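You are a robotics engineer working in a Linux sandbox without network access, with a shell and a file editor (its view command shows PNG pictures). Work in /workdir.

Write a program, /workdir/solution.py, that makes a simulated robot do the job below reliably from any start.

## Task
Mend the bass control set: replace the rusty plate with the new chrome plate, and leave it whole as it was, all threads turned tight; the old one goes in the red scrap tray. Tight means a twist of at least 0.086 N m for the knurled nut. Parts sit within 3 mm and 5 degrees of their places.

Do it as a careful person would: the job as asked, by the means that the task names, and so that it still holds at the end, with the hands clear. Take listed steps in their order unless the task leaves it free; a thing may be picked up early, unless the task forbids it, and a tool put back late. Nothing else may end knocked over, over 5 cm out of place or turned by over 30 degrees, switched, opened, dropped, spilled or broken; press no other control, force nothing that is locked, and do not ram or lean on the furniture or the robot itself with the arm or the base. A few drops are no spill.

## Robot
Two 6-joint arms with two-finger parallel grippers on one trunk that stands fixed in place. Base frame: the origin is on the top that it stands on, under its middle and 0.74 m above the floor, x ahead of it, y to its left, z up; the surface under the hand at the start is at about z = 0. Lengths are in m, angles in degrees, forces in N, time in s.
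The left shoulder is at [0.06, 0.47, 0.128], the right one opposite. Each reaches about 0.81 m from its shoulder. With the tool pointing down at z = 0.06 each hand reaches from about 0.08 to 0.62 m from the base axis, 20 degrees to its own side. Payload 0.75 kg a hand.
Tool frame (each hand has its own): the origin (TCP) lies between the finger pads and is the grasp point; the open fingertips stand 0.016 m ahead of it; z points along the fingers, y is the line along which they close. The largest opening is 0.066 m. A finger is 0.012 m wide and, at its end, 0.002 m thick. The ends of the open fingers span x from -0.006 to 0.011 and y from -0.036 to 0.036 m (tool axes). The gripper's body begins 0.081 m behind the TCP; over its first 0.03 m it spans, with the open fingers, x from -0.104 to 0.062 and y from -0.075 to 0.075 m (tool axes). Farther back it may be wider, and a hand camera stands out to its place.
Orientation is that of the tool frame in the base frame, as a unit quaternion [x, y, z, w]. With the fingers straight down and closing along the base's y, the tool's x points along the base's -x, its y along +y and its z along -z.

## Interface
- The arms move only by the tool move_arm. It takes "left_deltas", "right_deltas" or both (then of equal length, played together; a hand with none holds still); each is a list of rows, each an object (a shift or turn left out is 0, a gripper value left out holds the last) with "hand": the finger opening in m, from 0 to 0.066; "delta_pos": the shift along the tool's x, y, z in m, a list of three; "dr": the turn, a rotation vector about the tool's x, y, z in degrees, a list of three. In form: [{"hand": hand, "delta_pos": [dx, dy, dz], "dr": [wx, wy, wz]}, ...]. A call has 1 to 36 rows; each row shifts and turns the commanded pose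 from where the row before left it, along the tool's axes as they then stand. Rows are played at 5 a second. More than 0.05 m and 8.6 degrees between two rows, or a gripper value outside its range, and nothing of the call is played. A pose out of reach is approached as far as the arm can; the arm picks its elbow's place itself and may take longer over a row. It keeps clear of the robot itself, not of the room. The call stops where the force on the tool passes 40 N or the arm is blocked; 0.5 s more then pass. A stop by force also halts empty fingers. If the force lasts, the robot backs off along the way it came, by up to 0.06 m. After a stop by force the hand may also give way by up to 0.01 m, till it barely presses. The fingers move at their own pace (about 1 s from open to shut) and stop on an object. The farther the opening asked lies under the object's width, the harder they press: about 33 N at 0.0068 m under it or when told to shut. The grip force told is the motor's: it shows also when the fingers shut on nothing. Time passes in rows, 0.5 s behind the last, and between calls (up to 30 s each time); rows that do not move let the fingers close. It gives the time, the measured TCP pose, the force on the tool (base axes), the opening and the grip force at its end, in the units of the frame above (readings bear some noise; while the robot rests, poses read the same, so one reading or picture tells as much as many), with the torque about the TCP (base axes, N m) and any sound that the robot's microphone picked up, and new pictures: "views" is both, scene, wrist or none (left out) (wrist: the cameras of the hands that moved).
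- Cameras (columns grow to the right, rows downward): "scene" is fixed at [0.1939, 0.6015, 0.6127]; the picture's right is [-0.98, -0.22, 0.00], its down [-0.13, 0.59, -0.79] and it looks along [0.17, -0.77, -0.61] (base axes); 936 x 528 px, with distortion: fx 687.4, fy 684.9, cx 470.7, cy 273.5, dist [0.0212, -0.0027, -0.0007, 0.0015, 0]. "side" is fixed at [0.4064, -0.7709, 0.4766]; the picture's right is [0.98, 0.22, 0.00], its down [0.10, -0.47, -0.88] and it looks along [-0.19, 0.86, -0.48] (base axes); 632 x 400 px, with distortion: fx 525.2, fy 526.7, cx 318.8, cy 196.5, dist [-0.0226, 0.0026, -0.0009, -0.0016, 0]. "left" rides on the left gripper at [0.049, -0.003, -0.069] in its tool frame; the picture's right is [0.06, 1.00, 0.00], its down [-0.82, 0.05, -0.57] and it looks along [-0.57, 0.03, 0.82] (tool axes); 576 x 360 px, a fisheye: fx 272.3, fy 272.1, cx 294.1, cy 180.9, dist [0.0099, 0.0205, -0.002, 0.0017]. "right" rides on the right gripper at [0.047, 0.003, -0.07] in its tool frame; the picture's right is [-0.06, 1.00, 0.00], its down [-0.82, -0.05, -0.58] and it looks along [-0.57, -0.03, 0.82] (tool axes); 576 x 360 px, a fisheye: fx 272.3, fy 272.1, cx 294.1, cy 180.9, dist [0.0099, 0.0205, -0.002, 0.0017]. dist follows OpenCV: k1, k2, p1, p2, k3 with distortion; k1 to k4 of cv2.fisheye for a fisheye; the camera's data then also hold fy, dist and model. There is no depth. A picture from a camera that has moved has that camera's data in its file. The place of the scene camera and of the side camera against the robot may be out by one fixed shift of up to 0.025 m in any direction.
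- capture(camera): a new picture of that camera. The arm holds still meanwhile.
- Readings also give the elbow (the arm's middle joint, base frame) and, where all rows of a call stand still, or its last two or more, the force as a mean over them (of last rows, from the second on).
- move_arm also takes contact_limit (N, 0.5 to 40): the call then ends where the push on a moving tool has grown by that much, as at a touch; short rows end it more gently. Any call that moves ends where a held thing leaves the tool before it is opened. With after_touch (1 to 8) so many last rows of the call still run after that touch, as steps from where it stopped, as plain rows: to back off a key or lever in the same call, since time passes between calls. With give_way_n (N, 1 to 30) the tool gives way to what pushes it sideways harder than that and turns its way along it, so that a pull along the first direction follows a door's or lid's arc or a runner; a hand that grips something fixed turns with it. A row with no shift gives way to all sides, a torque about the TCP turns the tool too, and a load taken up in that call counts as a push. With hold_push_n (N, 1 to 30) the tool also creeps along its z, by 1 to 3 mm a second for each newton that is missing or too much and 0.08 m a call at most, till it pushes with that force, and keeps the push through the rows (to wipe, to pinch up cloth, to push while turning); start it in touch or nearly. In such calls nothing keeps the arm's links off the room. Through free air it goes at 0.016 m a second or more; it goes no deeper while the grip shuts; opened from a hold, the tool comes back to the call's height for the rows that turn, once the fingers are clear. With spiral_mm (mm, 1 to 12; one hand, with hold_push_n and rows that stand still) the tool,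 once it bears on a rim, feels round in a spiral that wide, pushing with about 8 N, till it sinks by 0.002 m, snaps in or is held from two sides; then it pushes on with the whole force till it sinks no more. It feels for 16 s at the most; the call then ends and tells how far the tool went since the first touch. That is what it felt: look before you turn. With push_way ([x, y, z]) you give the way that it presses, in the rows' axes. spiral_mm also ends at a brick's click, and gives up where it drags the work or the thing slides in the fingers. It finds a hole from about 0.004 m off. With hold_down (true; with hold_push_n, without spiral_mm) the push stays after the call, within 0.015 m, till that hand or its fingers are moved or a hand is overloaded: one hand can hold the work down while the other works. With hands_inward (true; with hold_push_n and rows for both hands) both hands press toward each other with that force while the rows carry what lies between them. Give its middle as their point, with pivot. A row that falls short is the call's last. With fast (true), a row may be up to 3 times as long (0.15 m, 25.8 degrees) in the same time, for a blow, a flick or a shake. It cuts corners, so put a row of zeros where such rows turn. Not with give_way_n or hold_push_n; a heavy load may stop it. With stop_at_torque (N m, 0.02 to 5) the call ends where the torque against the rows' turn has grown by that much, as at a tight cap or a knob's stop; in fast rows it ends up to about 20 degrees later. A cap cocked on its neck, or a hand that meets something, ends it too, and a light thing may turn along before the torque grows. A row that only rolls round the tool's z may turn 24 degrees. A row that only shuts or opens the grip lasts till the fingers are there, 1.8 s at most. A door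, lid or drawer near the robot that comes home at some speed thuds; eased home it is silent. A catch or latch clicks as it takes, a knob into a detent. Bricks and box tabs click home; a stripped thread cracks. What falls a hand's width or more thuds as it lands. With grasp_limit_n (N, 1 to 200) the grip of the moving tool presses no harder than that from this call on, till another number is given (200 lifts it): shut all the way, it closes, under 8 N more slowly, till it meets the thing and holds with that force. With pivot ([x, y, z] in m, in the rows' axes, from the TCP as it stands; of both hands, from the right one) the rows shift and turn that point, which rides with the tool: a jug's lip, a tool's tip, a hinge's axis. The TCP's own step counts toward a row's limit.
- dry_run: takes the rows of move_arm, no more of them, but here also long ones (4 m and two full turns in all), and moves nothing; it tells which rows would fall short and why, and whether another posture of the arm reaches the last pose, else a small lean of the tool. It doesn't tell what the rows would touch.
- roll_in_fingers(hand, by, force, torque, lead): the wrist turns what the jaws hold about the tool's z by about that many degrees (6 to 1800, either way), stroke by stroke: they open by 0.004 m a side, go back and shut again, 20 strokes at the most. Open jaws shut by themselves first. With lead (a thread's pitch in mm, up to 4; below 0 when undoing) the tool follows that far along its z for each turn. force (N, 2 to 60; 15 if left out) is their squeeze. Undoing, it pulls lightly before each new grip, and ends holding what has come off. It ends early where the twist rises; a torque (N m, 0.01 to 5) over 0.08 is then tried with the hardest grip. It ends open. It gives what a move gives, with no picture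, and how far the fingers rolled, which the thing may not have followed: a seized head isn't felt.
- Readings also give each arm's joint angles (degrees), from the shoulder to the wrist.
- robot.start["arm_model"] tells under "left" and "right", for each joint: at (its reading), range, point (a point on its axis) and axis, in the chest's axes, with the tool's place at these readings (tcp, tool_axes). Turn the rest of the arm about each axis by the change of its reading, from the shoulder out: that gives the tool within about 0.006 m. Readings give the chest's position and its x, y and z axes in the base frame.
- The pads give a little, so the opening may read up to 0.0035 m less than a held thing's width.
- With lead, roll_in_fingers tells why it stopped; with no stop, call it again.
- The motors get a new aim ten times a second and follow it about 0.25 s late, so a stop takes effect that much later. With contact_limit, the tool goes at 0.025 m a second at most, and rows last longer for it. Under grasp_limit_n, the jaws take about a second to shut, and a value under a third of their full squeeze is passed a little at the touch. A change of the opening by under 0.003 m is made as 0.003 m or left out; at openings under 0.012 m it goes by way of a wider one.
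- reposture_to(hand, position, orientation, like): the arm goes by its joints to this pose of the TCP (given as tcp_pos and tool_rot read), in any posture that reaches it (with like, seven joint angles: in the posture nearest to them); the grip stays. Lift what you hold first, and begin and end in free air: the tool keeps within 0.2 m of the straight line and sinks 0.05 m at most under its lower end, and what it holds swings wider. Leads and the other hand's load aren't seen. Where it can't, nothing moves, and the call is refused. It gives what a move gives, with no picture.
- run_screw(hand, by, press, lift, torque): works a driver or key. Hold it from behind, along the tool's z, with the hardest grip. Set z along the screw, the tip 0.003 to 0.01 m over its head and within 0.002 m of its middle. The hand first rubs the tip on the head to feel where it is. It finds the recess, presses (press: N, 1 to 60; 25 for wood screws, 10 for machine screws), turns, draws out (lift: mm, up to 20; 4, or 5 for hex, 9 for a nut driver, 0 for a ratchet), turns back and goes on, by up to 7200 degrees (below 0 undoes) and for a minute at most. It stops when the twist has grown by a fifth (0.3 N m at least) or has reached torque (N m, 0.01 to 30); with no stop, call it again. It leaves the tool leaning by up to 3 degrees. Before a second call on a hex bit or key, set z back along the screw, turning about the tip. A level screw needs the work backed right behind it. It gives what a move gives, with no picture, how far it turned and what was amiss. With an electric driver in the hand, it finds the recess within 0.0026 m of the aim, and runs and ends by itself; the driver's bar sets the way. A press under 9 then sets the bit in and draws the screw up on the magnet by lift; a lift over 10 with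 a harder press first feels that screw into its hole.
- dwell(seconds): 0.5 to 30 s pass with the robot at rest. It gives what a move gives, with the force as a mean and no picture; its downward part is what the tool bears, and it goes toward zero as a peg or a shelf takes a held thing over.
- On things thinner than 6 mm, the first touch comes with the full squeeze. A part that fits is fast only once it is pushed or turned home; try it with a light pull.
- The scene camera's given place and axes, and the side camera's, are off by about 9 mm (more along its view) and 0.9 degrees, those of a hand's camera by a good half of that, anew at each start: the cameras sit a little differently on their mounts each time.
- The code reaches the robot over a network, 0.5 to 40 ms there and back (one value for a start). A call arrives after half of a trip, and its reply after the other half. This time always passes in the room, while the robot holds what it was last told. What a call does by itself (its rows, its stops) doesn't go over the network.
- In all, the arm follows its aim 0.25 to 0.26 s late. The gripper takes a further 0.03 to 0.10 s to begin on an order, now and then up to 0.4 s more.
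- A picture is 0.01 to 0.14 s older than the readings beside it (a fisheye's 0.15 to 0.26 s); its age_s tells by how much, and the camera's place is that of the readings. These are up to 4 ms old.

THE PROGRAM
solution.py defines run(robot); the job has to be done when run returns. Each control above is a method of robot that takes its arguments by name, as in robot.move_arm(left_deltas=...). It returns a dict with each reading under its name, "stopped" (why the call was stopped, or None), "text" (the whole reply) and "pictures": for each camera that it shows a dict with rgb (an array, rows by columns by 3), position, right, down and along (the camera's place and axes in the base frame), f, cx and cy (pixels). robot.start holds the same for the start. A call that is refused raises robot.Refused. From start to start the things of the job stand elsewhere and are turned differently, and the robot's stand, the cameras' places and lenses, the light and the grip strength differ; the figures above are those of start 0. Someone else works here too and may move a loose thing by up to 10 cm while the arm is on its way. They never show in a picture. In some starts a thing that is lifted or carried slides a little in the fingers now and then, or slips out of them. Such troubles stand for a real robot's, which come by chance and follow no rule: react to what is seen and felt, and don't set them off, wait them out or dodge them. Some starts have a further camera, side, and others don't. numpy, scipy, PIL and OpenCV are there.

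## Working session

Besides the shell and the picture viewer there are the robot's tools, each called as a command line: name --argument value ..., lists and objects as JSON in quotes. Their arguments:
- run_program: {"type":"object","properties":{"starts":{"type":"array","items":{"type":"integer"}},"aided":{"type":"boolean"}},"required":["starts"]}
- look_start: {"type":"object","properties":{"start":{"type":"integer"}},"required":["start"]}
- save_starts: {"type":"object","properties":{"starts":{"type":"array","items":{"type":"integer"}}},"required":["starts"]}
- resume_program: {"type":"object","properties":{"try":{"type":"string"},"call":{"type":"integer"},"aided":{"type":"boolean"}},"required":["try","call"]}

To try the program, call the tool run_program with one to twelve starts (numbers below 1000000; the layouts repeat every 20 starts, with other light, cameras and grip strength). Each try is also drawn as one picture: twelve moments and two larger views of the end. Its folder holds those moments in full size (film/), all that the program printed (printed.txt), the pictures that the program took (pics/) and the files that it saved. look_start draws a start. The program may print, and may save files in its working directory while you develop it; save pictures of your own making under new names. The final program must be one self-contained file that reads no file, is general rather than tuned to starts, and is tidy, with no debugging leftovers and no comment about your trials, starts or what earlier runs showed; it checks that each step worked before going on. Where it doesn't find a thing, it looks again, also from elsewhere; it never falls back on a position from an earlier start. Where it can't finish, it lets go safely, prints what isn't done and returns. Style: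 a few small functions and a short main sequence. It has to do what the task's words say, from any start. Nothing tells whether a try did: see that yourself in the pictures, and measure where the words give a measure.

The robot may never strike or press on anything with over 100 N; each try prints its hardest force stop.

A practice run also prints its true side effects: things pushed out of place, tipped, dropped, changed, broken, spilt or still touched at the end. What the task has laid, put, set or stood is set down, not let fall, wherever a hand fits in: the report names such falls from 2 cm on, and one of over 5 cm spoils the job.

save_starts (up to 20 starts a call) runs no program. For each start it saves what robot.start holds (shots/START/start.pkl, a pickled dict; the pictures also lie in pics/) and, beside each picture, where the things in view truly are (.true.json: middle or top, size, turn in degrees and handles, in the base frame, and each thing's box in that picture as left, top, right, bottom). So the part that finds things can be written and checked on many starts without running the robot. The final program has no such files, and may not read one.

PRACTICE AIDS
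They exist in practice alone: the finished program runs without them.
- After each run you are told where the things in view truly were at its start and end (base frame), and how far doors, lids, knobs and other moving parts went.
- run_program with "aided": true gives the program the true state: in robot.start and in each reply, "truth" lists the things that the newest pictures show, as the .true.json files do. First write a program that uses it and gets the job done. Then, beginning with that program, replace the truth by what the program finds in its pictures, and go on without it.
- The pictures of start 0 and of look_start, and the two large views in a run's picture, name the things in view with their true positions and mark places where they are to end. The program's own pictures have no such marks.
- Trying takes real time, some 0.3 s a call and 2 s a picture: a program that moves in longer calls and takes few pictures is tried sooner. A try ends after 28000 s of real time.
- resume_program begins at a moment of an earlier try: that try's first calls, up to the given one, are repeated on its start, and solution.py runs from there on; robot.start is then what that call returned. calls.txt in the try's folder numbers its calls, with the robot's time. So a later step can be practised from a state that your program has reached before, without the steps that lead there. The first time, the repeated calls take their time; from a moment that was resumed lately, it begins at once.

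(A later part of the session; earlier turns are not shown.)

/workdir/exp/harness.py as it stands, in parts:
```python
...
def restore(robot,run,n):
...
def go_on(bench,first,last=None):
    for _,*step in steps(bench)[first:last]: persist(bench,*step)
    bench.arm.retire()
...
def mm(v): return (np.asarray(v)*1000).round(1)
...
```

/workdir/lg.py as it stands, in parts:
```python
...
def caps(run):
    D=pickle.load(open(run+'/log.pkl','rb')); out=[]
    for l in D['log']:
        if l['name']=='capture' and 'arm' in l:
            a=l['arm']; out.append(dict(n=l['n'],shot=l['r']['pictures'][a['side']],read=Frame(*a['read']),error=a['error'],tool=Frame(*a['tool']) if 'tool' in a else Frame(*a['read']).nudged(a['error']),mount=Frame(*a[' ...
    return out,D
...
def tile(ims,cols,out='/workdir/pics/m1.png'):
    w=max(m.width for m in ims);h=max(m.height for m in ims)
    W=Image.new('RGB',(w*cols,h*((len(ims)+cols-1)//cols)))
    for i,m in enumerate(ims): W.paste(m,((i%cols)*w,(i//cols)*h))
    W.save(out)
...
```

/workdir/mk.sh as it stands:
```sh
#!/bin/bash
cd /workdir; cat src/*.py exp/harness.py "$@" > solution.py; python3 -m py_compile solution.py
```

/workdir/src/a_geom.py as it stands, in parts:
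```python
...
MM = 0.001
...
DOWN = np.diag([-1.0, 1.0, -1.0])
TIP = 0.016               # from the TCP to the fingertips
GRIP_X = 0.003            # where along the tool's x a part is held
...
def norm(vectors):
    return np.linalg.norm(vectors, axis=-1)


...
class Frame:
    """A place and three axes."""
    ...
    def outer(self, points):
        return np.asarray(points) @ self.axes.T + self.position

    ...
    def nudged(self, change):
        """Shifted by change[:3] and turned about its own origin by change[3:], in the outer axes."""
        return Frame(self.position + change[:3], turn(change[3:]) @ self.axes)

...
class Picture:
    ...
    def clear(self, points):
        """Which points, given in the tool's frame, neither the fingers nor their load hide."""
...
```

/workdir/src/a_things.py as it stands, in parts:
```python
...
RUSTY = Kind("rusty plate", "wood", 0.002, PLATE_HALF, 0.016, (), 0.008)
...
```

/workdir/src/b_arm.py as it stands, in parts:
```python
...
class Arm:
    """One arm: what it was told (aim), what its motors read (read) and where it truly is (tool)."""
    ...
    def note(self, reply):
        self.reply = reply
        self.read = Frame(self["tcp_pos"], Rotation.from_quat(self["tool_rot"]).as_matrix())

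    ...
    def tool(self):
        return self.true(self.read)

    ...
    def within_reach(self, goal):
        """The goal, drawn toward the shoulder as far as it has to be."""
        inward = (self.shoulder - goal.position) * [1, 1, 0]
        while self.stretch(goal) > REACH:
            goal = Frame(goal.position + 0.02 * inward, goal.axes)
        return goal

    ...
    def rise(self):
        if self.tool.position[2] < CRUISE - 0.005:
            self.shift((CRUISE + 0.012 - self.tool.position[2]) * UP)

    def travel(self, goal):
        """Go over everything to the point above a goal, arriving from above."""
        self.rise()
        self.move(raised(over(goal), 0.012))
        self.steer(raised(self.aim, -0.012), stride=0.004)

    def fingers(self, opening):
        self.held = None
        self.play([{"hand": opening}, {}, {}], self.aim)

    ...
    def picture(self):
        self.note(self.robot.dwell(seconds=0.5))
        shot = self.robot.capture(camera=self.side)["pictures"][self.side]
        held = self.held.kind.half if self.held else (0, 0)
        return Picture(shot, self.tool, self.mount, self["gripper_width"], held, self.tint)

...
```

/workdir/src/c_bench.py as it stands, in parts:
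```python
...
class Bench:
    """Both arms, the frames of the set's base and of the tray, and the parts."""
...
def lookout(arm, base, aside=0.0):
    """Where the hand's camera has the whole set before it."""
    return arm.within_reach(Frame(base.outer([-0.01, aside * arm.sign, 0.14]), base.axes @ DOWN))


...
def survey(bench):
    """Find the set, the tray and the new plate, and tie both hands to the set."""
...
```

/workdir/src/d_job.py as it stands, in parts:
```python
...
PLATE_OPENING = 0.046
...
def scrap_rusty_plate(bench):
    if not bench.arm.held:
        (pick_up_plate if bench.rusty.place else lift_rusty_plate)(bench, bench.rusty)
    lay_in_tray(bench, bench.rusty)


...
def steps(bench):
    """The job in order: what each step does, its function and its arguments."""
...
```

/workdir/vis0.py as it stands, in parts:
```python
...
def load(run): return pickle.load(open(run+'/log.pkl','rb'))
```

run_program --starts '[0,1,2,3,4,5]' --aided true

```text
start 0: the program ran to its end; ended at 217 s after 189 calls; force stops 0; side effects: none; picture: runs/040_start0/film.png
truly, at the start (base frame, m): chrome plate middle [0.268, 0.137, 0.019], turned -23.0 degrees; knurled nut middle [0.366, 0.012, 0.039], turned -90.0 degrees; dome knob middle [0.366, 0.012, 0.053], turned -90.0 degrees; knurled nut middle [0.366, -0.04, 0.039], turned -90.0 degrees; dome knob middle [0.366, -0.04, 0.053], turned -90.0 degrees; knurled nut middle [0.366, -0.092, 0.039], turned -90.0 degrees; dome knob middle [0.366, -0.092, 0.053], turned -90.0 degrees; rusty plate middle [0.366, -0.04, 0.035], turned -90.0 degrees; red scrap tray top [0.318, -0.256, 0.004], turned -88.0 degrees; scrap tray middle [0.318, -0.256, 0.014], turned -88.0 degrees; plate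 rest middle [0.268, 0.137, 0.009], turned -113.0 degrees; leaflet middle [0.608, 0.037, 0.133], turned -94.0 degrees; ferrite bar middle [0.296, -0.48, 0.018], turned -90.0 degrees; keeper bar middle [0.351, -0.48, 0.018], turned -90.0 degrees; ribbed board middle [0.351, -0.48, 0.007], turned -90.0 degrees; keeper bar middle [0.406, -0.48, 0.018], turned -90.0 degrees
truly, at the end (base frame, m): chrome plate middle [0.268, 0.137, 0.019], turned -23.0 degrees; knurled nut middle [0.366, 0.012, 0.039], turned -90.0 degrees; dome knob middle [0.367, 0.015, 0.06], turned -85.0 degrees; knurled nut middle [0.366, -0.04, 0.039], turned -90.0 degrees; dome knob middle [0.366, -0.04, 0.054], turned -84.0 degrees; knurled nut middle [0.366, -0.092, 0.039], turned -90.0 degrees; dome knob middle [0.364, -0.094, 0.06], turned -86.0 degrees; rusty plate middle [0.366, -0.04, 0.035], turned -90.0 degrees; red scrap tray top [0.318, -0.256, 0.004], turned -88.0 degrees; plate rest middle [0.268, 0.137, 0.009], turned -113.0 degrees; ferrite bar middle [0.296, -0.48, 0.018], turned -90.0 degrees; scrap tray middle [0.318, -0.256, 0.014], turned -88.0 degrees; ribbed board middle [0.351, -0.48, 0.007], turned -90.0 degrees; leaflet middle [0.608, 0.037, 0.133], turned -94.0 degrees; pickup base middle [0.291, -0.66, 0.023], turned -90.0 degrees; pickup shell middle [0.411, -0.66, 0.011], turned -90.0 degrees
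[{'name': 'dome knob', 'centre': [0.366, 0.012, 0.053], 'size': [0.02, 0.02, 0.018], 'yaw': -90.0, 'tilt': 0, 'foot_top_z': [0.044, 0.062]}]
33 [([-2.0, 58.0, 53.0], [20.0, 20.0, 18.0]), ([-2.0, 6.0, 53.0], [20.0, 20.0, 18.0]), ([-4.0, -48.0, 60.0], [20.0, 20.0, 18.0])]
29 [([-2.0, 58.0, 53.0], [20.0, 20.0, 18.0]), ([-2.0, 6.0, 54.0], [20.0, 20.0, 18.0]), ([-4.0, -48.0, 60.0], [20.0, 20.0, 18.0])]
56 [([-1.0, 62.0, 60.0], [20.0, 20.0, 18.0]), ([-2.0, 6.0, 54.0], [20.0, 20.0, 18.0]), ([-4.0, -48.0, 60.0], [20.0, 20.0, 18.0])]
calls 189 real 169

start 1: the program ran to its end; ended at 217 s after 193 calls; force stops 0; side effects: none; picture: runs/040_start1/film.png
truly, at the start (base frame, m): chrome plate middle [0.405, 0.202, 0.019], turned 32.0 degrees; knurled nut middle [0.316, 0.062, 0.039], turned -90.0 degrees; dome knob middle [0.316, 0.062, 0.053], turned -90.0 degrees; knurled nut middle [0.316, 0.01, 0.039], turned -90.0 degrees; dome knob middle [0.316, 0.01, 0.053], turned -90.0 degrees; knurled nut middle [0.316, -0.042, 0.039], turned -90.0 degrees; dome knob middle [0.316, -0.042, 0.053], turned -90.0 degrees; rusty plate middle [0.316, 0.01, 0.035], turned -90.0 degrees; red scrap tray top [0.223, -0.042, 0.004], turned 5.0 degrees; scrap tray middle [0.223, -0.042, 0.014], turned 5.0 degrees; plate rest middle [0.405, 0.202, 0.009], turned -58.0 degrees; leaflet middle [0.492, -0.111, 0.133], turned -82.0 degrees; keeper bar middle [0.301, -0.43, 0.018], turned -90.0 degrees; ferrite bar middle [0.246, -0.43, 0.018], turned -90.0 degrees
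truly, at the end (base frame, m): chrome plate middle [0.405, 0.202, 0.019], turned 32.0 degrees; knurled nut middle [0.316, 0.062, 0.039], turned -90.0 degrees; dome knob middle [0.219, 0.213, 0.009], turned -102.0 degrees; knurled nut middle [0.316, 0.01, 0.039], turned -90.0 degrees; dome knob middle [0.269, 0.051, 0.01], turned -149.0 degrees; knurled nut middle [0.316, -0.042, 0.039], turned -90.0 degrees; dome knob middle [0.316, -0.042, 0.054], turned -91.0 degrees; rusty plate middle [0.316, 0.01, 0.035], turned -90.0 degrees; red scrap tray top [0.223, -0.042, 0.004], turned 5.0 degrees; scrap tray middle [0.223, -0.042, 0.014], turned 5.0 degrees; ferrite bar middle [0.246, -0.43, 0.018], turned -90.0 degrees; keeper bar middle [0.301, -0.43, 0.018], turned -90.0 degrees; ribbed board middle [0.301, -0.43, 0.007], turned -90.0 degrees; keeper bar middle [0.356, -0.43, 0.018], turned -90.0 degrees; leaflet middle [0.492, -0.111, 0.133], turned -82.0 degrees; plate rest middle [0.405, 0.202, 0.009], turned -58.0 degrees

34 [([-3.0, 40.0, 53.0], [20.0, 20.0, 18.0]), ([-3.0, -12.0, 53.0], [20.0, 20.0, 18.0]), ([-3.0, -64.0, 54.0], [20.0, 20.0, 18.0])]
60 [([-3.0, 40.0, 53.0], [20.0, 20.0, 18.0]), ([-50.0, 28.0, 10.0], [20.0, 20.0, 18.0]), ([-3.0, -64.0, 54.0], [20.0, 20.0, 18.0])]
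46 [([-100.0, 190.0, 9.0], [20.0, 20.0, 18.0]), ([-50.0, 28.0, 10.0], [20.0, 20.0, 18.0]), ([-3.0, -64.0, 54.0], [20.0, 20.0, 18.0])]
calls 193 real 169

start 2: the program ran to its end; ended at 161 s after 126 calls; force stops 0; side effects: cp knob2 is still touched; picture: runs/040_start2/film.png
truly, at the start (base frame, m): chrome plate middle [0.242, 0.136, 0.019], turned -10.0 degrees; knurled nut middle [0.366, 0.112, 0.039], turned -90.0 degrees; dome knob middle [0.366, 0.112, 0.053], turned -90.0 degrees; knurled nut middle [0.366, 0.06, 0.039], turned -90.0 degrees; dome knob middle [0.366, 0.06, 0.053], turned -90.0 degrees; knurled nut middle [0.366, 0.008, 0.039], turned -90.0 degrees; dome knob middle [0.366, 0.008, 0.053], turned -90.0 degrees; rusty plate middle [0.366, 0.06, 0.035], turned -90.0 degrees; red scrap tray top [0.34, -0.152, 0.004], turned -96.0 degrees; plate rest middle [0.242, 0.136, 0.009], turned -100.0 degrees; scrap tray middle [0.34, -0.152, 0.014], turned -96.0 degrees; leaflet middle [0.588, 0.034, 0.133], turned -89.0 degrees; keeper bar middle [0.351, -0.38, 0.018], turned -90.0 degrees; ferrite bar middle [0.296, -0.38, 0.018], turned -90.0 degrees; keeper bar middle [0.406, -0.38, 0.018], turned -90.0 degrees; ribbed board middle [0.351, -0.38, 0.007], turned -90.0 degrees
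truly, at the end (base frame, m): chrome plate middle [0.242, 0.136, 0.019], turned -10.0 degrees; knurled nut middle [0.366, 0.112, 0.039], turned -90.0 degrees; dome knob middle [0.366, 0.112, 0.053], turned -90.0 degrees; knurled nut middle [0.366, 0.06, 0.039], turned -90.0 degrees; dome knob middle [0.366, 0.06, 0.053], turned -90.0 degrees; knurled nut middle [0.366, 0.008, 0.039], turned -90.0 degrees; dome knob middle [0.368, 0.041, 0.046], turned 180.0 degrees; rusty plate middle [0.366, 0.06, 0.035], turned -90.0 degrees; red scrap tray top [0.34, -0.152, 0.004], turned -96.0 degrees; plate rest middle [0.242, 0.136, 0.009], turned -100.0 degrees; ferrite bar middle [0.296, -0.38, 0.018], turned -90.0 degrees; leaflet middle [0.588, 0.034, 0.133], turned -89.0 degrees; keeper bar middle [0.351, -0.38, 0.018], turned -90.0 degrees; ribbed board middle [0.351, -0.38, 0.007], turned -90.0 degrees; scrap tray middle [0.34, -0.152, 0.014], turned -96.0 degrees; keeper bar middle [0.406, -0.38, 0.018], turned -90.0 degrees

55 [([-5.0, 45.0, 53.0], [20.0, 20.0, 18.0]), ([-5.0, -7.0, 53.0], [20.0, 20.0, 18.0]), ([-4.0, -26.0, 46.0], [20.0, 20.0, 18.0])]
126 pull_knob Trouble('the fingers did not get beside the knob')
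END Trouble('the fingers did not get beside the knob')
calls 126 real 140

start 3: the program ran to its end; ended at 223 s after 193 calls; force stops 0; side effects: none; picture: runs/040_start3/film.png
truly, at the start (base frame, m): chrome plate middle [0.34, 0.235, 0.019], turned -22.0 degrees; knurled nut middle [0.316, 0.062, 0.039], turned -90.0 degrees; dome knob middle [0.316, 0.062, 0.053], turned -90.0 degrees; knurled nut middle [0.316, 0.01, 0.039], turned -90.0 degrees; dome knob middle [0.316, 0.01, 0.053], turned -90.0 degrees; knurled nut middle [0.316, -0.042, 0.039], turned -90.0 degrees; dome knob middle [0.316, -0.042, 0.053], turned -90.0 degrees; rusty plate middle [0.316, 0.01, 0.035], turned -90.0 degrees; red scrap tray top [0.362, -0.218, 0.004], turned -111.0 degrees; plate rest middle [0.34, 0.235, 0.009], turned -112.0 degrees; scrap tray middle [0.362, -0.218, 0.014], turned -111.0 degrees; leaflet middle [0.562, 0.09, 0.133], turned -93.0 degrees; keeper bar middle [0.356, -0.43, 0.018], turned -90.0 degrees; keeper bar middle [0.301, -0.43, 0.018], turned -90.0 degrees; ribbed board middle [0.301, -0.43, 0.007], turned -90.0 degrees; ferrite bar middle [0.246, -0.43, 0.018], turned -90.0 degrees
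truly, at the end (base frame, m): chrome plate middle [0.34, 0.235, 0.019], turned -22.0 degrees; knurled nut middle [0.316, 0.062, 0.039], turned -90.0 degrees; dome knob middle [0.242, 0.118, 0.009], turned -22.0 degrees; knurled nut middle [0.316, 0.01, 0.039], turned -90.0 degrees; dome knob middle [0.154, -0.12, 0.009], turned -64.0 degrees; knurled nut middle [0.316, -0.042, 0.039], turned -90.0 degrees; dome knob middle [0.236, -0.068, 0.01], turned 88.0 degrees; rusty plate middle [0.316, 0.01, 0.035], turned -90.0 degrees; red scrap tray top [0.362, -0.218, 0.004], turned -111.0 degrees; ferrite bar middle [0.246, -0.43, 0.018], turned -90.0 degrees; keeper bar middle [0.301, -0.43, 0.018], turned -90.0 degrees; ribbed board middle [0.301, -0.43, 0.007], turned -90.0 degrees; keeper bar middle [0.356, -0.43, 0.018], turned -90.0 degrees; plate rest middle [0.34, 0.235, 0.009], turned -112.0 degrees; leaflet middle [0.562, 0.09, 0.133], turned -93.0 degrees; scrap tray middle [0.362, -0.218, 0.014], turned -111.0 degrees
[{'name': 'dome knob', 'centre': [0.316, 0.062, 0.053], 'size': [0.02, 0.02, 0.018], 'yaw': -90.0, 'tilt': 0, 'foot_top_z': [0.044, 0.062]}]
28 [([-0.0, 50.0, 53.0], [20.0, 20.0, 18.0]), ([-0.0, -2.0, 53.0], [20.0, 20.0, 18.0]), ([-80.0, -80.0, 10.0], [20.0, 20.0, 18.0])]
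53 [([-0.0, 50.0, 53.0], [20.0, 20.0, 18.0]), ([-162.0, -132.0, 9.0], [20.0, 20.0, 18.0]), ([-80.0, -80.0, 10.0], [20.0, 20.0, 18.0])]
47 [([-74.0, 106.0, 9.0], [20.0, 20.0, 18.0]), ([-162.0, -132.0, 9.0], [20.0, 20.0, 18.0]), ([-80.0, -80.0, 10.0], [20.0, 20.0, 18.0])]
calls 193 real 164

start 4: the program ran to its end; ended at 220 s after 191 calls; force stops 0; side effects: none; picture: runs/040_start4/film.png
truly, at the start (base frame, m): chrome plate middle [0.296, 0.291, 0.019], turned -29.0 degrees; knurled nut middle [0.266, 0.112, 0.039], turned -90.0 degrees; dome knob middle [0.266, 0.112, 0.053], turned -90.0 degrees; knurled nut middle [0.266, 0.06, 0.039], turned -90.0 degrees; dome knob middle [0.266, 0.06, 0.053], turned -90.0 degrees; knurled nut middle [0.266, 0.008, 0.039], turned -90.0 degrees; dome knob middle [0.266, 0.008, 0.053], turned -90.0 degrees; rusty plate middle [0.266, 0.06, 0.035], turned -90.0 degrees; red scrap tray top [0.298, -0.105, 0.004], turned 82.0 degrees; scrap tray middle [0.298, -0.105, 0.014], turned 82.0 degrees; plate rest middle [0.296, 0.291, 0.009], turned -119.0 degrees; leaflet middle [0.549, 0.128, 0.133], turned -90.0 degrees; keeper bar middle [0.306, -0.38, 0.018], turned -90.0 degrees; keeper bar middle [0.251, -0.38, 0.018], turned -90.0 degrees; ribbed board middle [0.251, -0.38, 0.007], turned -90.0 degrees; ferrite bar middle [0.196, -0.38, 0.018], turned -90.0 degrees
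truly, at the end (base frame, m): chrome plate middle [0.296, 0.291, 0.019], turned -29.0 degrees; knurled nut middle [0.266, 0.112, 0.039], turned -90.0 degrees; dome knob middle [0.266, 0.113, 0.059], turned -100.0 degrees; knurled nut middle [0.266, 0.06, 0.039], turned -90.0 degrees; dome knob middle [0.264, 0.063, 0.06], turned -93.0 degrees; knurled nut middle [0.266, 0.008, 0.039], turned -90.0 degrees; dome knob middle [0.327, -0.006, 0.01], turned 163.0 degrees; rusty plate middle [0.266, 0.06, 0.035], turned -90.0 degrees; red scrap tray top [0.298, -0.105, 0.004], turned 82.0 degrees; keeper bar middle [0.251, -0.38, 0.018], turned -90.0 degrees; ferrite bar middle [0.196, -0.38, 0.018], turned -90.0 degrees; keeper bar middle [0.306, -0.38, 0.018], turned -90.0 degrees; ribbed board middle [0.251, -0.38, 0.007], turned -90.0 degrees; scrap tray middle [0.298, -0.105, 0.014], turned 82.0 degrees; pickup base middle [0.191, -0.56, 0.023], turned -90.0 degrees; pickup shell middle [0.311, -0.56, 0.011], turned -90.0 degrees
[{'name': 'dome knob', 'centre': [0.266, 0.112, 0.053], 'size': [0.02, 0.02, 0.018], 'yaw': -90.0, 'tilt': 0, 'foot_top_z': [0.044, 0.062]}]
60 [([-4.0, 42.0, 53.0], [20.0, 20.0, 18.0]), ([-4.0, -10.0, 53.0], [20.0, 20.0, 18.0]), ([57.0, -76.0, 10.0], [20.0, 20.0, 18.0])]
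45 [([-4.0, 42.0, 53.0], [20.0, 20.0, 18.0]), ([-6.0, -6.0, 60.0], [20.0, 20.0, 18.0]), ([57.0, -76.0, 10.0], [20.0, 20.0, 18.0])]
52 [([-4.0, 44.0, 59.0], [20.0, 20.0, 18.0]), ([-6.0, -6.0, 60.0], [20.0, 20.0, 18.0]), ([57.0, -76.0, 10.0], [20.0, 20.0, 18.0])]
calls 191 real 165

start 5: the program ran to its end; ended at 229 s after 200 calls; force stops 0; side effects: none; picture: runs/040_start5/film.png
truly, at the start (base frame, m): chrome plate middle [0.319, 0.135, 0.019], turned -33.0 degrees; knurled nut middle [0.266, 0.012, 0.039], turned -90.0 degrees; dome knob middle [0.266, 0.012, 0.053], turned -90.0 degrees; knurled nut middle [0.266, -0.04, 0.039], turned -90.0 degrees; dome knob middle [0.266, -0.04, 0.053], turned -90.0 degrees; knurled nut middle [0.266, -0.092, 0.039], turned -90.0 degrees; dome knob middle [0.266, -0.092, 0.053], turned -90.0 degrees; rusty plate middle [0.266, -0.04, 0.035], turned -90.0 degrees; red scrap tray top [0.226, -0.277, 0.004], turned -87.0 degrees; leaflet middle [0.529, -0.047, 0.133], turned -86.0 degrees; plate rest middle [0.319, 0.135, 0.009], turned -123.0 degrees; scrap tray middle [0.226, -0.277, 0.014], turned -87.0 degrees; keeper bar middle [0.306, -0.48, 0.018], turned -90.0 degrees; keeper bar middle [0.251, -0.48, 0.018], turned -90.0 degrees; ribbed board middle [0.251, -0.48, 0.007], turned -90.0 degrees; ferrite bar middle [0.196, -0.48, 0.018], turned -90.0 degrees
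truly, at the end (base frame, m): chrome plate middle [0.319, 0.135, 0.019], turned -33.0 degrees; knurled nut middle [0.266, 0.012, 0.039], turned -90.0 degrees; dome knob middle [0.266, 0.012, 0.054], turned -100.0 degrees; knurled nut middle [0.266, -0.04, 0.039], turned -90.0 degrees; dome knob middle [0.255, -0.071, 0.045], turned 55.0 degrees; knurled nut middle [0.266, -0.092, 0.039], turned -90.0 degrees; dome knob middle [0.266, -0.092, 0.054], turned -53.0 degrees; rusty plate middle [0.266, -0.04, 0.035], turned -90.0 degrees; red scrap tray top [0.226, -0.277, 0.004], turned -87.0 degrees; keeper bar middle [0.251, -0.48, 0.018], turned -90.0 degrees; ferrite bar middle [0.196, -0.48, 0.018], turned -90.0 degrees; scrap tray middle [0.226, -0.277, 0.014], turned -87.0 degrees; keeper bar middle [0.306, -0.48, 0.018], turned -90.0 degrees; ribbed board middle [0.251, -0.48, 0.007], turned -90.0 degrees; plate rest middle [0.319, 0.135, 0.009], turned -123.0 degrees; leaflet middle [0.529, -0.047, 0.133], turned -86.0 degrees

38 [([-3.0, 57.0, 53.0], [20.0, 20.0, 18.0]), ([-3.0, 5.0, 53.0], [20.0, 20.0, 18.0]), ([-3.0, -47.0, 54.0], [20.0, 20.0, 18.0])]
51 [([-3.0, 57.0, 53.0], [20.0, 20.0, 18.0]), ([-14.0, -26.0, 45.0], [20.0, 20.0, 18.0]), ([-3.0, -47.0, 54.0], [20.0, 20.0, 18.0])]
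47 [([-3.0, 57.0, 54.0], [20.0, 20.0, 18.0]), ([-14.0, -26.0, 45.0], [20.0, 20.0, 18.0]), ([-3.0, -47.0, 54.0], [20.0, 20.0, 18.0])]
calls 200 real 177
```

```bash
cd /workdir && python3 - <<'E'
from lg import *
ims=[]
for s in range(6):
    C,D=caps('runs/040_start%d'%s)
    T={}
    for l in D['log'][-12:]:
        for t in l['r'].get('truth',[]) if l['name']=='capture' else []:
            if t['name']=='dome knob': T[tuple(t['centre'])]=t['tilt']
    print(s,T)
    ims.append(Image.fromarray(C[-1]['shot']['rgb']))
tile(ims,3)
E
```

```text
0 {(0.367, 0.015, 0.06): 20, (0.366, -0.04, 0.054): 0, (0.364, -0.094, 0.06): 23}
1 {(0.219, 0.213, 0.009): 0, (0.269, 0.051, 0.01): 87, (0.316, -0.042, 0.054): 0}
2 {}
3 {(0.242, 0.118, 0.009): 180, (0.154, -0.12, 0.009): 0, (0.236, -0.068, 0.01): 90}
4 {(0.266, 0.113, 0.059): 11, (0.264, 0.063, 0.06): 25, (0.327, -0.006, 0.01): 90}
5 {(0.266, 0.012, 0.054): 0, (0.255, -0.071, 0.045): 180, (0.266, -0.092, 0.054): 0}
```

View /workdir/pics/m1.png

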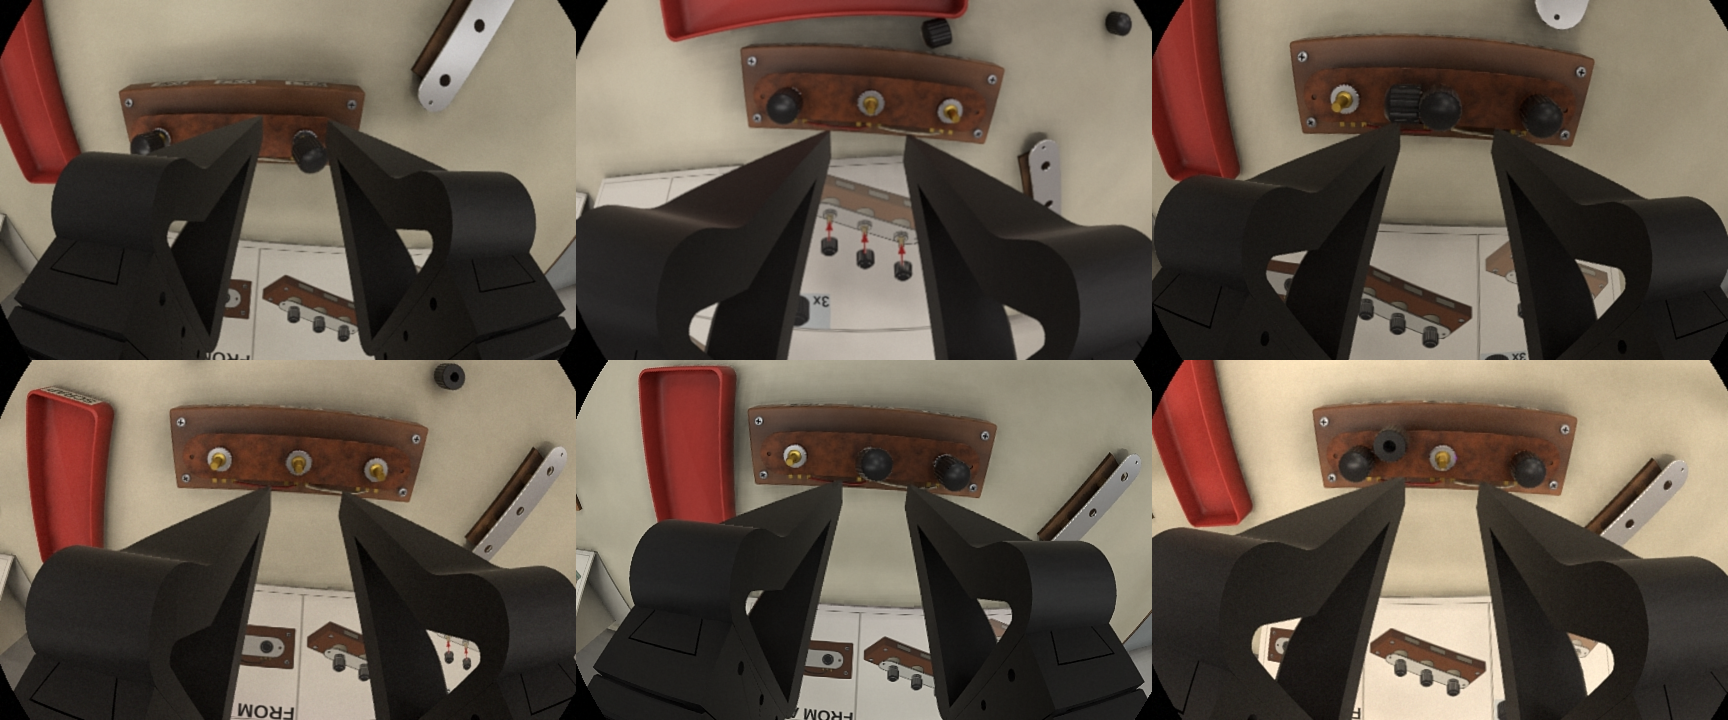

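```bash
cd /workdir && cat > mkindex.py <<'E'
import glob,pickle,sys,os
idx=pickle.load(open('index.pkl','rb')) if os.path.exists('index.pkl') else {}
for run in sorted(glob.glob('runs/%s_start*'%sys.argv[1])):
    D=pickle.load(open(run+'/log.pkl','rb')); name=run.split('/')[1]
    tops=[(int(l.split()[0]),l.split()[2]) for l in open(run+'/trace.txt') if l[5:7]=='>>'][1:]
    by={l['n']:l for l in D['log']}
    for i,(n,w) in enumerate(tops):
        m=n
        while by[m]['name']=='dry_run': m-=1
        r=by[m]['r']; idx[(name,n)]=(i,r.get('time'),tuple(r.get('left_tcp_pos',())),tuple(r.get('right_tcp_pos',())))
    print(name,' '.join('%d'%n for n,w in tops))
pickle.dump(idx,open('index.pkl','wb'))
E
python3 mkindex.py 039
cat > exp/drop2.py <<'E'

import fcntl as _fc
def pop():
    with open('/workdir/exp/queue.txt','r+') as f:
        _fc.flock(f,_fc.LOCK_EX); L=f.read().split('\n'); f.seek(0); f.truncate(); f.write('\n'.join(L[1:]))
    return L[0].split()
def resume(robot):
    idx=_pk.load(open('/workdir/index.pkl','rb')); r=robot.dwell(seconds=0.5)
    def d(v): return abs(v[1]-r['time'])*1e-4+(norm(np.array(v[2])-r['left_tcp_pos'])+norm(np.array(v[3])-r['right_tcp_pos']) if v[2] else 0.01)
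    (run,n),v=min(idx.items(),key=lambda kv:d(kv[1]))
    return restore(robot,run,n),v[0],run
def tell(robot,arm,name):
    robot.dwell(seconds=1.5)
    T=robot.capture(camera='scene').get('truth',[])+robot.capture(camera=arm.side).get('truth',[])
    b=BENCH[0].base
    return [(mm(np.array(c)-b.position).round().tolist(),t['yaw'],t['tilt']) for c,t in {tuple(t['centre']):t for t in T if t['name'].endswith(name)}.items()]
PLAN={}
_play=Arm.play
def _play2(arm,rows,aim,**o):
    if PLAN and arm.held and arm.held.kind.name.startswith(PLAN['kind']):
        rows=[dict(r) for r in rows]
        for i,r in enumerate(rows):
            PLAN['s']-=norm(np.array(r.get('delta_pos',[0,0,0.])))
            if PLAN['s']<0:
                name=arm.held.kind.name; PLAN.clear()
                r['hand']=min(arm['gripper_width']+0.007,0.066); rest=rows[i+1:i+3]; rest+=[{}]*(2-len(rest))
                arm.note(arm.robot.move_arm(**{arm.side+'_deltas':(rows[:i+1]+rest)[-36:]},**o)); arm.aim=arm.read.nudged(-arm.sag)
                print('drop at',mm(arm.tool.outer([GRIP_X,0,TIP])-BENCH[0].base.position).round(),tell(arm.robot,arm,name))
                return _play(arm,[{'hand':0},{},{}],arm.aim)
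    return _play(arm,rows,aim,**o)
Arm.play=_play2
def main(robot):
    bench,i,run=resume(robot); kind,s,count=pop()[:3]; PLAN.update(kind=kind,s=float(s)*MM); print(run,i,kind,s)
    try:
        if int(count): go_on(bench,i,i+int(count))
        else: name,f,*a=steps(bench)[i]; f(bench,*a)
    finally:
        if not int(count): bench.arm.rise(); bench.arm.travel(lookout(bench.arm,bench.base)); bench.arm.picture()
E
./mk.sh exp/drop2.py; printf 'rusty 5 0\nrusty 20 0\nrusty 35 0\nrusty 60 0\nrusty 120 0\nrusty 200 0\n' > exp/queue.txt
```

```text
039_start42 68 160 249 332 484 634 787 896 1015 1259 1516 1759 1888 2036
039_start43 68 156 246 333 494 646 809 906 1011 1274 1533 1777 1897 2016
039_start44 68 159 247 333 481 634 819 935 1038 1288 1528 1770 1892 2010
039_start45 66 151 238 335 487 640 791 882 996 1264 1508 1750 1877 1994
039_start46 66 153 239 333 483 635 784 878 985 1239 1493 1744 1859 1977
039_start47 68 156 241 325 472 627 815 922 1111 1348 1586 1849 1989 2115
039_start48 68 156 243 327 476 639 790 901 1020 1259 1504 1776 1922 2057
039_start49 68 158 247 333 486 650 802 913 1018 1262 1503 1763 1920 2043
039_start50 66 156 243 332 482 640 790 885 1015 1263 1522 1763 1882 2017
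039_start51 68 156 245 333 485 639 791 887 1014 1266 1552 1795 1914 2058
039_start52 98 186 274 359 509 660 824 920 1033 1282 1521 1754 1885 2001
039_start53 68 154 244 329 475 627 776 893 1002 1243 1498 1778 1901 2046
```

resume_program --try "039_start42" --call 787 --aided true

```text
start 42: the program ran to its end; ended at 851 s after 1 calls; force stops 0; side effects: none; picture: runs/041_start42/film.png
truly, at the start (base frame, m): chrome plate middle [0.242, 0.136, 0.019], turned -10.0 degrees; knurled nut middle [0.366, 0.112, 0.039], turned -90.0 degrees; dome knob middle [0.366, 0.112, 0.053], turned -90.0 degrees; knurled nut middle [0.366, 0.06, 0.039], turned -90.0 degrees; dome knob middle [0.366, 0.06, 0.053], turned -90.0 degrees; knurled nut middle [0.366, 0.008, 0.039], turned -90.0 degrees; dome knob middle [0.366, 0.008, 0.053], turned -90.0 degrees; rusty plate middle [0.366, 0.06, 0.035], turned -90.0 degrees; red scrap tray top [0.34, -0.152, 0.004], turned -96.0 degrees; plate rest middle [0.242, 0.136, 0.009], turned -100.0 degrees; scrap tray middle [0.34, -0.152, 0.014], turned -96.0 degrees; leaflet middle [0.588, 0.034, 0.133], turned -89.0 degrees; ferrite bar middle [0.296, -0.38, 0.018], turned -90.0 degrees; keeper bar middle [0.351, -0.38, 0.018], turned -90.0 degrees; ribbed board middle [0.351, -0.38, 0.007], turned -90.0 degrees; keeper bar middle [0.406, -0.38, 0.018], turned -90.0 degrees
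truly, at the end (base frame, m): chrome plate middle [0.242, 0.136, 0.019], turned -10.0 degrees; knurled nut middle [0.311, 0.187, 0.003], turned 68.0 degrees; dome knob middle [0.366, 0.2, 0.009], turned -91.0 degrees; knurled nut middle [0.27, 0.022, 0.003], turned 67.0 degrees; dome knob middle [0.295, 0.058, 0.009], turned -90.0 degrees; knurled nut middle [0.275, -0.042, 0.003], turned 113.0 degrees; dome knob middle [0.303, -0.007, 0.009], turned -90.0 degrees; rusty plate middle [0.366, 0.06, 0.035], turned -91.0 degrees; red scrap tray top [0.34, -0.152, 0.004], turned -96.0 degrees; scrap tray middle [0.34, -0.152, 0.014], turned -96.0 degrees; ferrite bar middle [0.296, -0.38, 0.018], turned -90.0 degrees; plate rest middle [0.242, 0.136, 0.009], turned -100.0 degrees; keeper bar middle [0.351, -0.38, 0.018], turned -90.0 degrees; ribbed board middle [0.351, -0.38, 0.007], turned -90.0 degrees; keeper bar middle [0.406, -0.38, 0.018], turned -90.0 degrees; pickup base middle [0.291, -0.56, 0.023], turned -90.0 degrees
)
              ~~~^^^^^^^^^^^^^^^^^^^^^^^^^^^^^^^^^^^^
  File "solution.py", line 1489, in <lambda>
    (run,n),v=min(idx.items(),key=lambda kv:d(kv[1]))
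                                            ~^^^^^^^
  File "solution.py", line 1488, in d
    def d(v): return abs(v[1]-r['time'])*1e-4+(norm(np.array(v[2])-r['left_tcp_pos'])+norm(np.array(v[3])-r['right_tcp_pos']) if v[2] else 0.01)
                         ~~~~^~~~~~~~~~
TypeError: unsupported operand type(s) for -: 'NoneType' and 'float'

calls 1 real 0
```

resume_program --try "039_start42" --call 787 --aided true

```text
start 42: the program ran to its end; ended at 851 s after 1 calls; force stops 0; side effects: none; picture: runs/042_start42/film.png
truly, at the start (base frame, m): chrome plate middle [0.242, 0.136, 0.019], turned -10.0 degrees; knurled nut middle [0.366, 0.112, 0.039], turned -90.0 degrees; dome knob middle [0.366, 0.112, 0.053], turned -90.0 degrees; knurled nut middle [0.366, 0.06, 0.039], turned -90.0 degrees; dome knob middle [0.366, 0.06, 0.053], turned -90.0 degrees; knurled nut middle [0.366, 0.008, 0.039], turned -90.0 degrees; dome knob middle [0.366, 0.008, 0.053], turned -90.0 degrees; rusty plate middle [0.366, 0.06, 0.035], turned -90.0 degrees; red scrap tray top [0.34, -0.152, 0.004], turned -96.0 degrees; plate rest middle [0.242, 0.136, 0.009], turned -100.0 degrees; scrap tray middle [0.34, -0.152, 0.014], turned -96.0 degrees; leaflet middle [0.588, 0.034, 0.133], turned -89.0 degrees; ferrite bar middle [0.296, -0.38, 0.018], turned -90.0 degrees; keeper bar middle [0.351, -0.38, 0.018], turned -90.0 degrees; ribbed board middle [0.351, -0.38, 0.007], turned -90.0 degrees; keeper bar middle [0.406, -0.38, 0.018], turned -90.0 degrees
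truly, at the end (base frame, m): chrome plate middle [0.242, 0.136, 0.019], turned -10.0 degrees; knurled nut middle [0.311, 0.187, 0.003], turned 68.0 degrees; dome knob middle [0.366, 0.2, 0.009], turned -91.0 degrees; knurled nut middle [0.27, 0.022, 0.003], turned 67.0 degrees; dome knob middle [0.295, 0.058, 0.009], turned -90.0 degrees; knurled nut middle [0.275, -0.042, 0.003], turned 113.0 degrees; dome knob middle [0.303, -0.007, 0.009], turned -90.0 degrees; rusty plate middle [0.366, 0.06, 0.035], turned -91.0 degrees; red scrap tray top [0.34, -0.152, 0.004], turned -96.0 degrees; scrap tray middle [0.34, -0.152, 0.014], turned -96.0 degrees; ferrite bar middle [0.296, -0.38, 0.018], turned -90.0 degrees; plate rest middle [0.242, 0.136, 0.009], turned -100.0 degrees; keeper bar middle [0.351, -0.38, 0.018], turned -90.0 degrees; ribbed board middle [0.351, -0.38, 0.007], turned -90.0 degrees; keeper bar middle [0.406, -0.38, 0.018], turned -90.0 degrees; pickup base middle [0.291, -0.56, 0.023], turned -90.0 degrees
)
              ~~~^^^^^^^^^^^^^^^^^^^^^^^^^^^^^^^^^^^^
  File "solution.py", line 1489, in <lambda>
    (run,n),v=min(idx.items(),key=lambda kv:d(kv[1]))
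                                            ~^^^^^^^
  File "solution.py", line 1488, in d
    def d(v): return abs(v[1]-r['time'])*1e-4+(norm(np.array(v[2])-r['left_tcp_pos'])+norm(np.array(v[3])-r['right_tcp_pos']) if v[2] else 0.01)
                         ~~~~^~~~~~~~~~
TypeError: unsupported operand type(s) for -: 'NoneType' and 'float'

calls 1 real 0
```

resume_program --try "039_start42" --call 787 --aided true

```text
start 42: the program ran to its end; ended at 851 s after 1 calls; force stops 0; side effects: none; picture: runs/043_start42/film.png
truly, at the start (base frame, m): chrome plate middle [0.242, 0.136, 0.019], turned -10.0 degrees; knurled nut middle [0.366, 0.112, 0.039], turned -90.0 degrees; dome knob middle [0.366, 0.112, 0.053], turned -90.0 degrees; knurled nut middle [0.366, 0.06, 0.039], turned -90.0 degrees; dome knob middle [0.366, 0.06, 0.053], turned -90.0 degrees; knurled nut middle [0.366, 0.008, 0.039], turned -90.0 degrees; dome knob middle [0.366, 0.008, 0.053], turned -90.0 degrees; rusty plate middle [0.366, 0.06, 0.035], turned -90.0 degrees; red scrap tray top [0.34, -0.152, 0.004], turned -96.0 degrees; plate rest middle [0.242, 0.136, 0.009], turned -100.0 degrees; scrap tray middle [0.34, -0.152, 0.014], turned -96.0 degrees; leaflet middle [0.588, 0.034, 0.133], turned -89.0 degrees; ferrite bar middle [0.296, -0.38, 0.018], turned -90.0 degrees; keeper bar middle [0.351, -0.38, 0.018], turned -90.0 degrees; ribbed board middle [0.351, -0.38, 0.007], turned -90.0 degrees; keeper bar middle [0.406, -0.38, 0.018], turned -90.0 degrees
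truly, at the end (base frame, m): chrome plate middle [0.242, 0.136, 0.019], turned -10.0 degrees; knurled nut middle [0.311, 0.187, 0.003], turned 68.0 degrees; dome knob middle [0.366, 0.2, 0.009], turned -91.0 degrees; knurled nut middle [0.27, 0.022, 0.003], turned 67.0 degrees; dome knob middle [0.295, 0.058, 0.009], turned -90.0 degrees; knurled nut middle [0.275, -0.042, 0.003], turned 113.0 degrees; dome knob middle [0.303, -0.007, 0.009], turned -90.0 degrees; rusty plate middle [0.366, 0.06, 0.035], turned -91.0 degrees; red scrap tray top [0.34, -0.152, 0.004], turned -96.0 degrees; scrap tray middle [0.34, -0.152, 0.014], turned -96.0 degrees; ferrite bar middle [0.296, -0.38, 0.018], turned -90.0 degrees; plate rest middle [0.242, 0.136, 0.009], turned -100.0 degrees; keeper bar middle [0.351, -0.38, 0.018], turned -90.0 degrees; ribbed board middle [0.351, -0.38, 0.007], turned -90.0 degrees; keeper bar middle [0.406, -0.38, 0.018], turned -90.0 degrees; pickup base middle [0.291, -0.56, 0.023], turned -90.0 degrees
)
              ~~~^^^^^^^^^^^^^^^^^^^^^^^^^^^^^^^^^^^^
  File "solution.py", line 1489, in <lambda>
    (run,n),v=min(idx.items(),key=lambda kv:d(kv[1]))
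                                            ~^^^^^^^
  File "solution.py", line 1488, in d
    def d(v): return abs(v[1]-r['time'])*1e-4+(norm(np.array(v[2])-r['left_tcp_pos'])+norm(np.array(v[3])-r['right_tcp_pos']) if v[2] else 0.01)
                         ~~~~^~~~~~~~~~
TypeError: unsupported operand type(s) for -: 'NoneType' and 'float'

calls 1 real 0
```

```bash
cd /workdir && sed -i "s/while by\[m\]\['name'\]=='dry_run': m-=1/while by[m]['name'] in ('dry_run','capture'): m-=1/" mkindex.py && python3 mkindex.py 039 >/dev/null && cat > exp/drop3.py <<'E'

def main(robot):
    bench,i,run=resume(robot); rng=np.random.default_rng()
    for k in range(10):
        PLAN.update(kind='rusty',s=rng.uniform(2,48)*MM); bench.rusty.place=None; bench.rusty.kind=RUSTY
        try: scrap_rusty_plate(bench)
        except Trouble as e:
            if 'slipped' not in str(e): break
        arm=bench.arm; arm.rise(); arm.fingers(PLATE_OPENING)
        t=tell(robot,arm,'rusty plate')[0]
        if norm(np.array(t[0])-[0,0,35])>14: break
    arm.travel(lookout(arm,bench.base)); arm.picture()
E
./mk.sh exp/drop2.py exp/drop3.py
```

```text
(no output)
```

resume_program --try "039_start42" --call 787 --aided true

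```text
start 42: the program ran to its end; ended at 978 s after 150 calls; force stops 0; side effects: none; picture: runs/044_start42/film.png
truly, at the start (base frame, m): chrome plate middle [0.242, 0.136, 0.019], turned -10.0 degrees; knurled nut middle [0.366, 0.112, 0.039], turned -90.0 degrees; dome knob middle [0.366, 0.112, 0.053], turned -90.0 degrees; knurled nut middle [0.366, 0.06, 0.039], turned -90.0 degrees; dome knob middle [0.366, 0.06, 0.053], turned -90.0 degrees; knurled nut middle [0.366, 0.008, 0.039], turned -90.0 degrees; dome knob middle [0.366, 0.008, 0.053], turned -90.0 degrees; rusty plate middle [0.366, 0.06, 0.035], turned -90.0 degrees; red scrap tray top [0.34, -0.152, 0.004], turned -96.0 degrees; plate rest middle [0.242, 0.136, 0.009], turned -100.0 degrees; scrap tray middle [0.34, -0.152, 0.014], turned -96.0 degrees; leaflet middle [0.588, 0.034, 0.133], turned -89.0 degrees; ferrite bar middle [0.296, -0.38, 0.018], turned -90.0 degrees; keeper bar middle [0.351, -0.38, 0.018], turned -90.0 degrees; ribbed board middle [0.351, -0.38, 0.007], turned -90.0 degrees; keeper bar middle [0.406, -0.38, 0.018], turned -90.0 degrees
truly, at the end (base frame, m): chrome plate middle [0.242, 0.136, 0.019], turned -10.0 degrees; knurled nut middle [0.311, 0.187, 0.003], turned 68.0 degrees; dome knob middle [0.366, 0.2, 0.009], turned -91.0 degrees; knurled nut middle [0.27, 0.022, 0.003], turned 67.0 degrees; dome knob middle [0.295, 0.058, 0.009], turned -90.0 degrees; knurled nut middle [0.275, -0.042, 0.003], turned 113.0 degrees; dome knob middle [0.303, -0.007, 0.009], turned -90.0 degrees; rusty plate middle [0.312, 0.053, 0.021], turned -85.0 degrees; red scrap tray top [0.34, -0.152, 0.004], turned -96.0 degrees; scrap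 tray middle [0.34, -0.152, 0.014], turned -96.0 degrees; plate rest middle [0.242, 0.136, 0.009], turned -100.0 degrees; leaflet middle [0.588, 0.034, 0.133], turned -89.0 degrees; ferrite bar middle [0.296, -0.38, 0.018], turned -90.0 degrees; keeper bar middle [0.351, -0.38, 0.018], turned -90.0 degrees; ribbed board middle [0.351, -0.38, 0.007], turned -90.0 degrees; keeper bar middle [0.406, -0.38, 0.018], turned -90.0 degrees
drop at [ -1.   4. 101.] [([-5.0, -6.0, 35.0], -90.0, 0)]
857 hover Trouble('the rusty plate slipped out of the fingers')
drop at [ -5.   0. 103.] [([-59.0, -13.0, 21.0], -85.0, 180)]
928 hover Trouble('the rusty plate slipped out of the fingers')
calls 936 real 52
```

```bash
cd /workdir && cat > exp/drop3.py <<'E'

def main(robot):
    bench=Bench(robot); survey(bench); go_on(bench,0,6); rng=np.random.default_rng()
    for part,step,name,span in ((bench.rusty,scrap_rusty_plate,'rusty',(2,36)),(bench.chrome,fit_chrome_plate,'chrome',(25,60))):
        place,kind=part.place,part.kind
        home=np.array(tell(robot,bench.arm,name+' plate')[0][0])
        for k in range(6):
            PLAN.update(kind=name,s=rng.uniform(*span)*MM); part.place,part.kind=place,kind
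            try: step(bench)
            except Trouble as e:
                if 'slipped' not in str(e): break
            arm=bench.arm; arm.held=None; arm.rise(); arm.fingers(PLATE_OPENING)
            t=tell(robot,arm,name+' plate')[0]
            if norm(np.array(t[0])-home)>12: break
        arm.travel(arm.within_reach(Frame(bench.base.position+np.array(t[0])*MM*[1,1,0]+[-0.01,0,0.13],DOWN))); print('pic',robot.n+2,home); arm.picture()
E
sed -i 's/if not getattr(e,.told.,0): e.told=1; tr(.!!.,name,repr(e)); print(SPY\[0\].n,name,repr(e))/if not getattr(e,"told",0): e.told=1; tr("!!",name,repr(e)); "slipped" in str(e) and "PLAN" in globals() or print(SPY[0].n,name,repr(e))/' exp/harness.py; ./mk.sh exp/drop2.py exp/drop3.py; grep -n told exp/harness.py
```

```text
92:            if not getattr(e,"told",0): e.told=1; tr("!!",name,repr(e)); "slipped" in str(e) and "PLAN" in globals() or print(SPY[0].n,name,repr(e))
```

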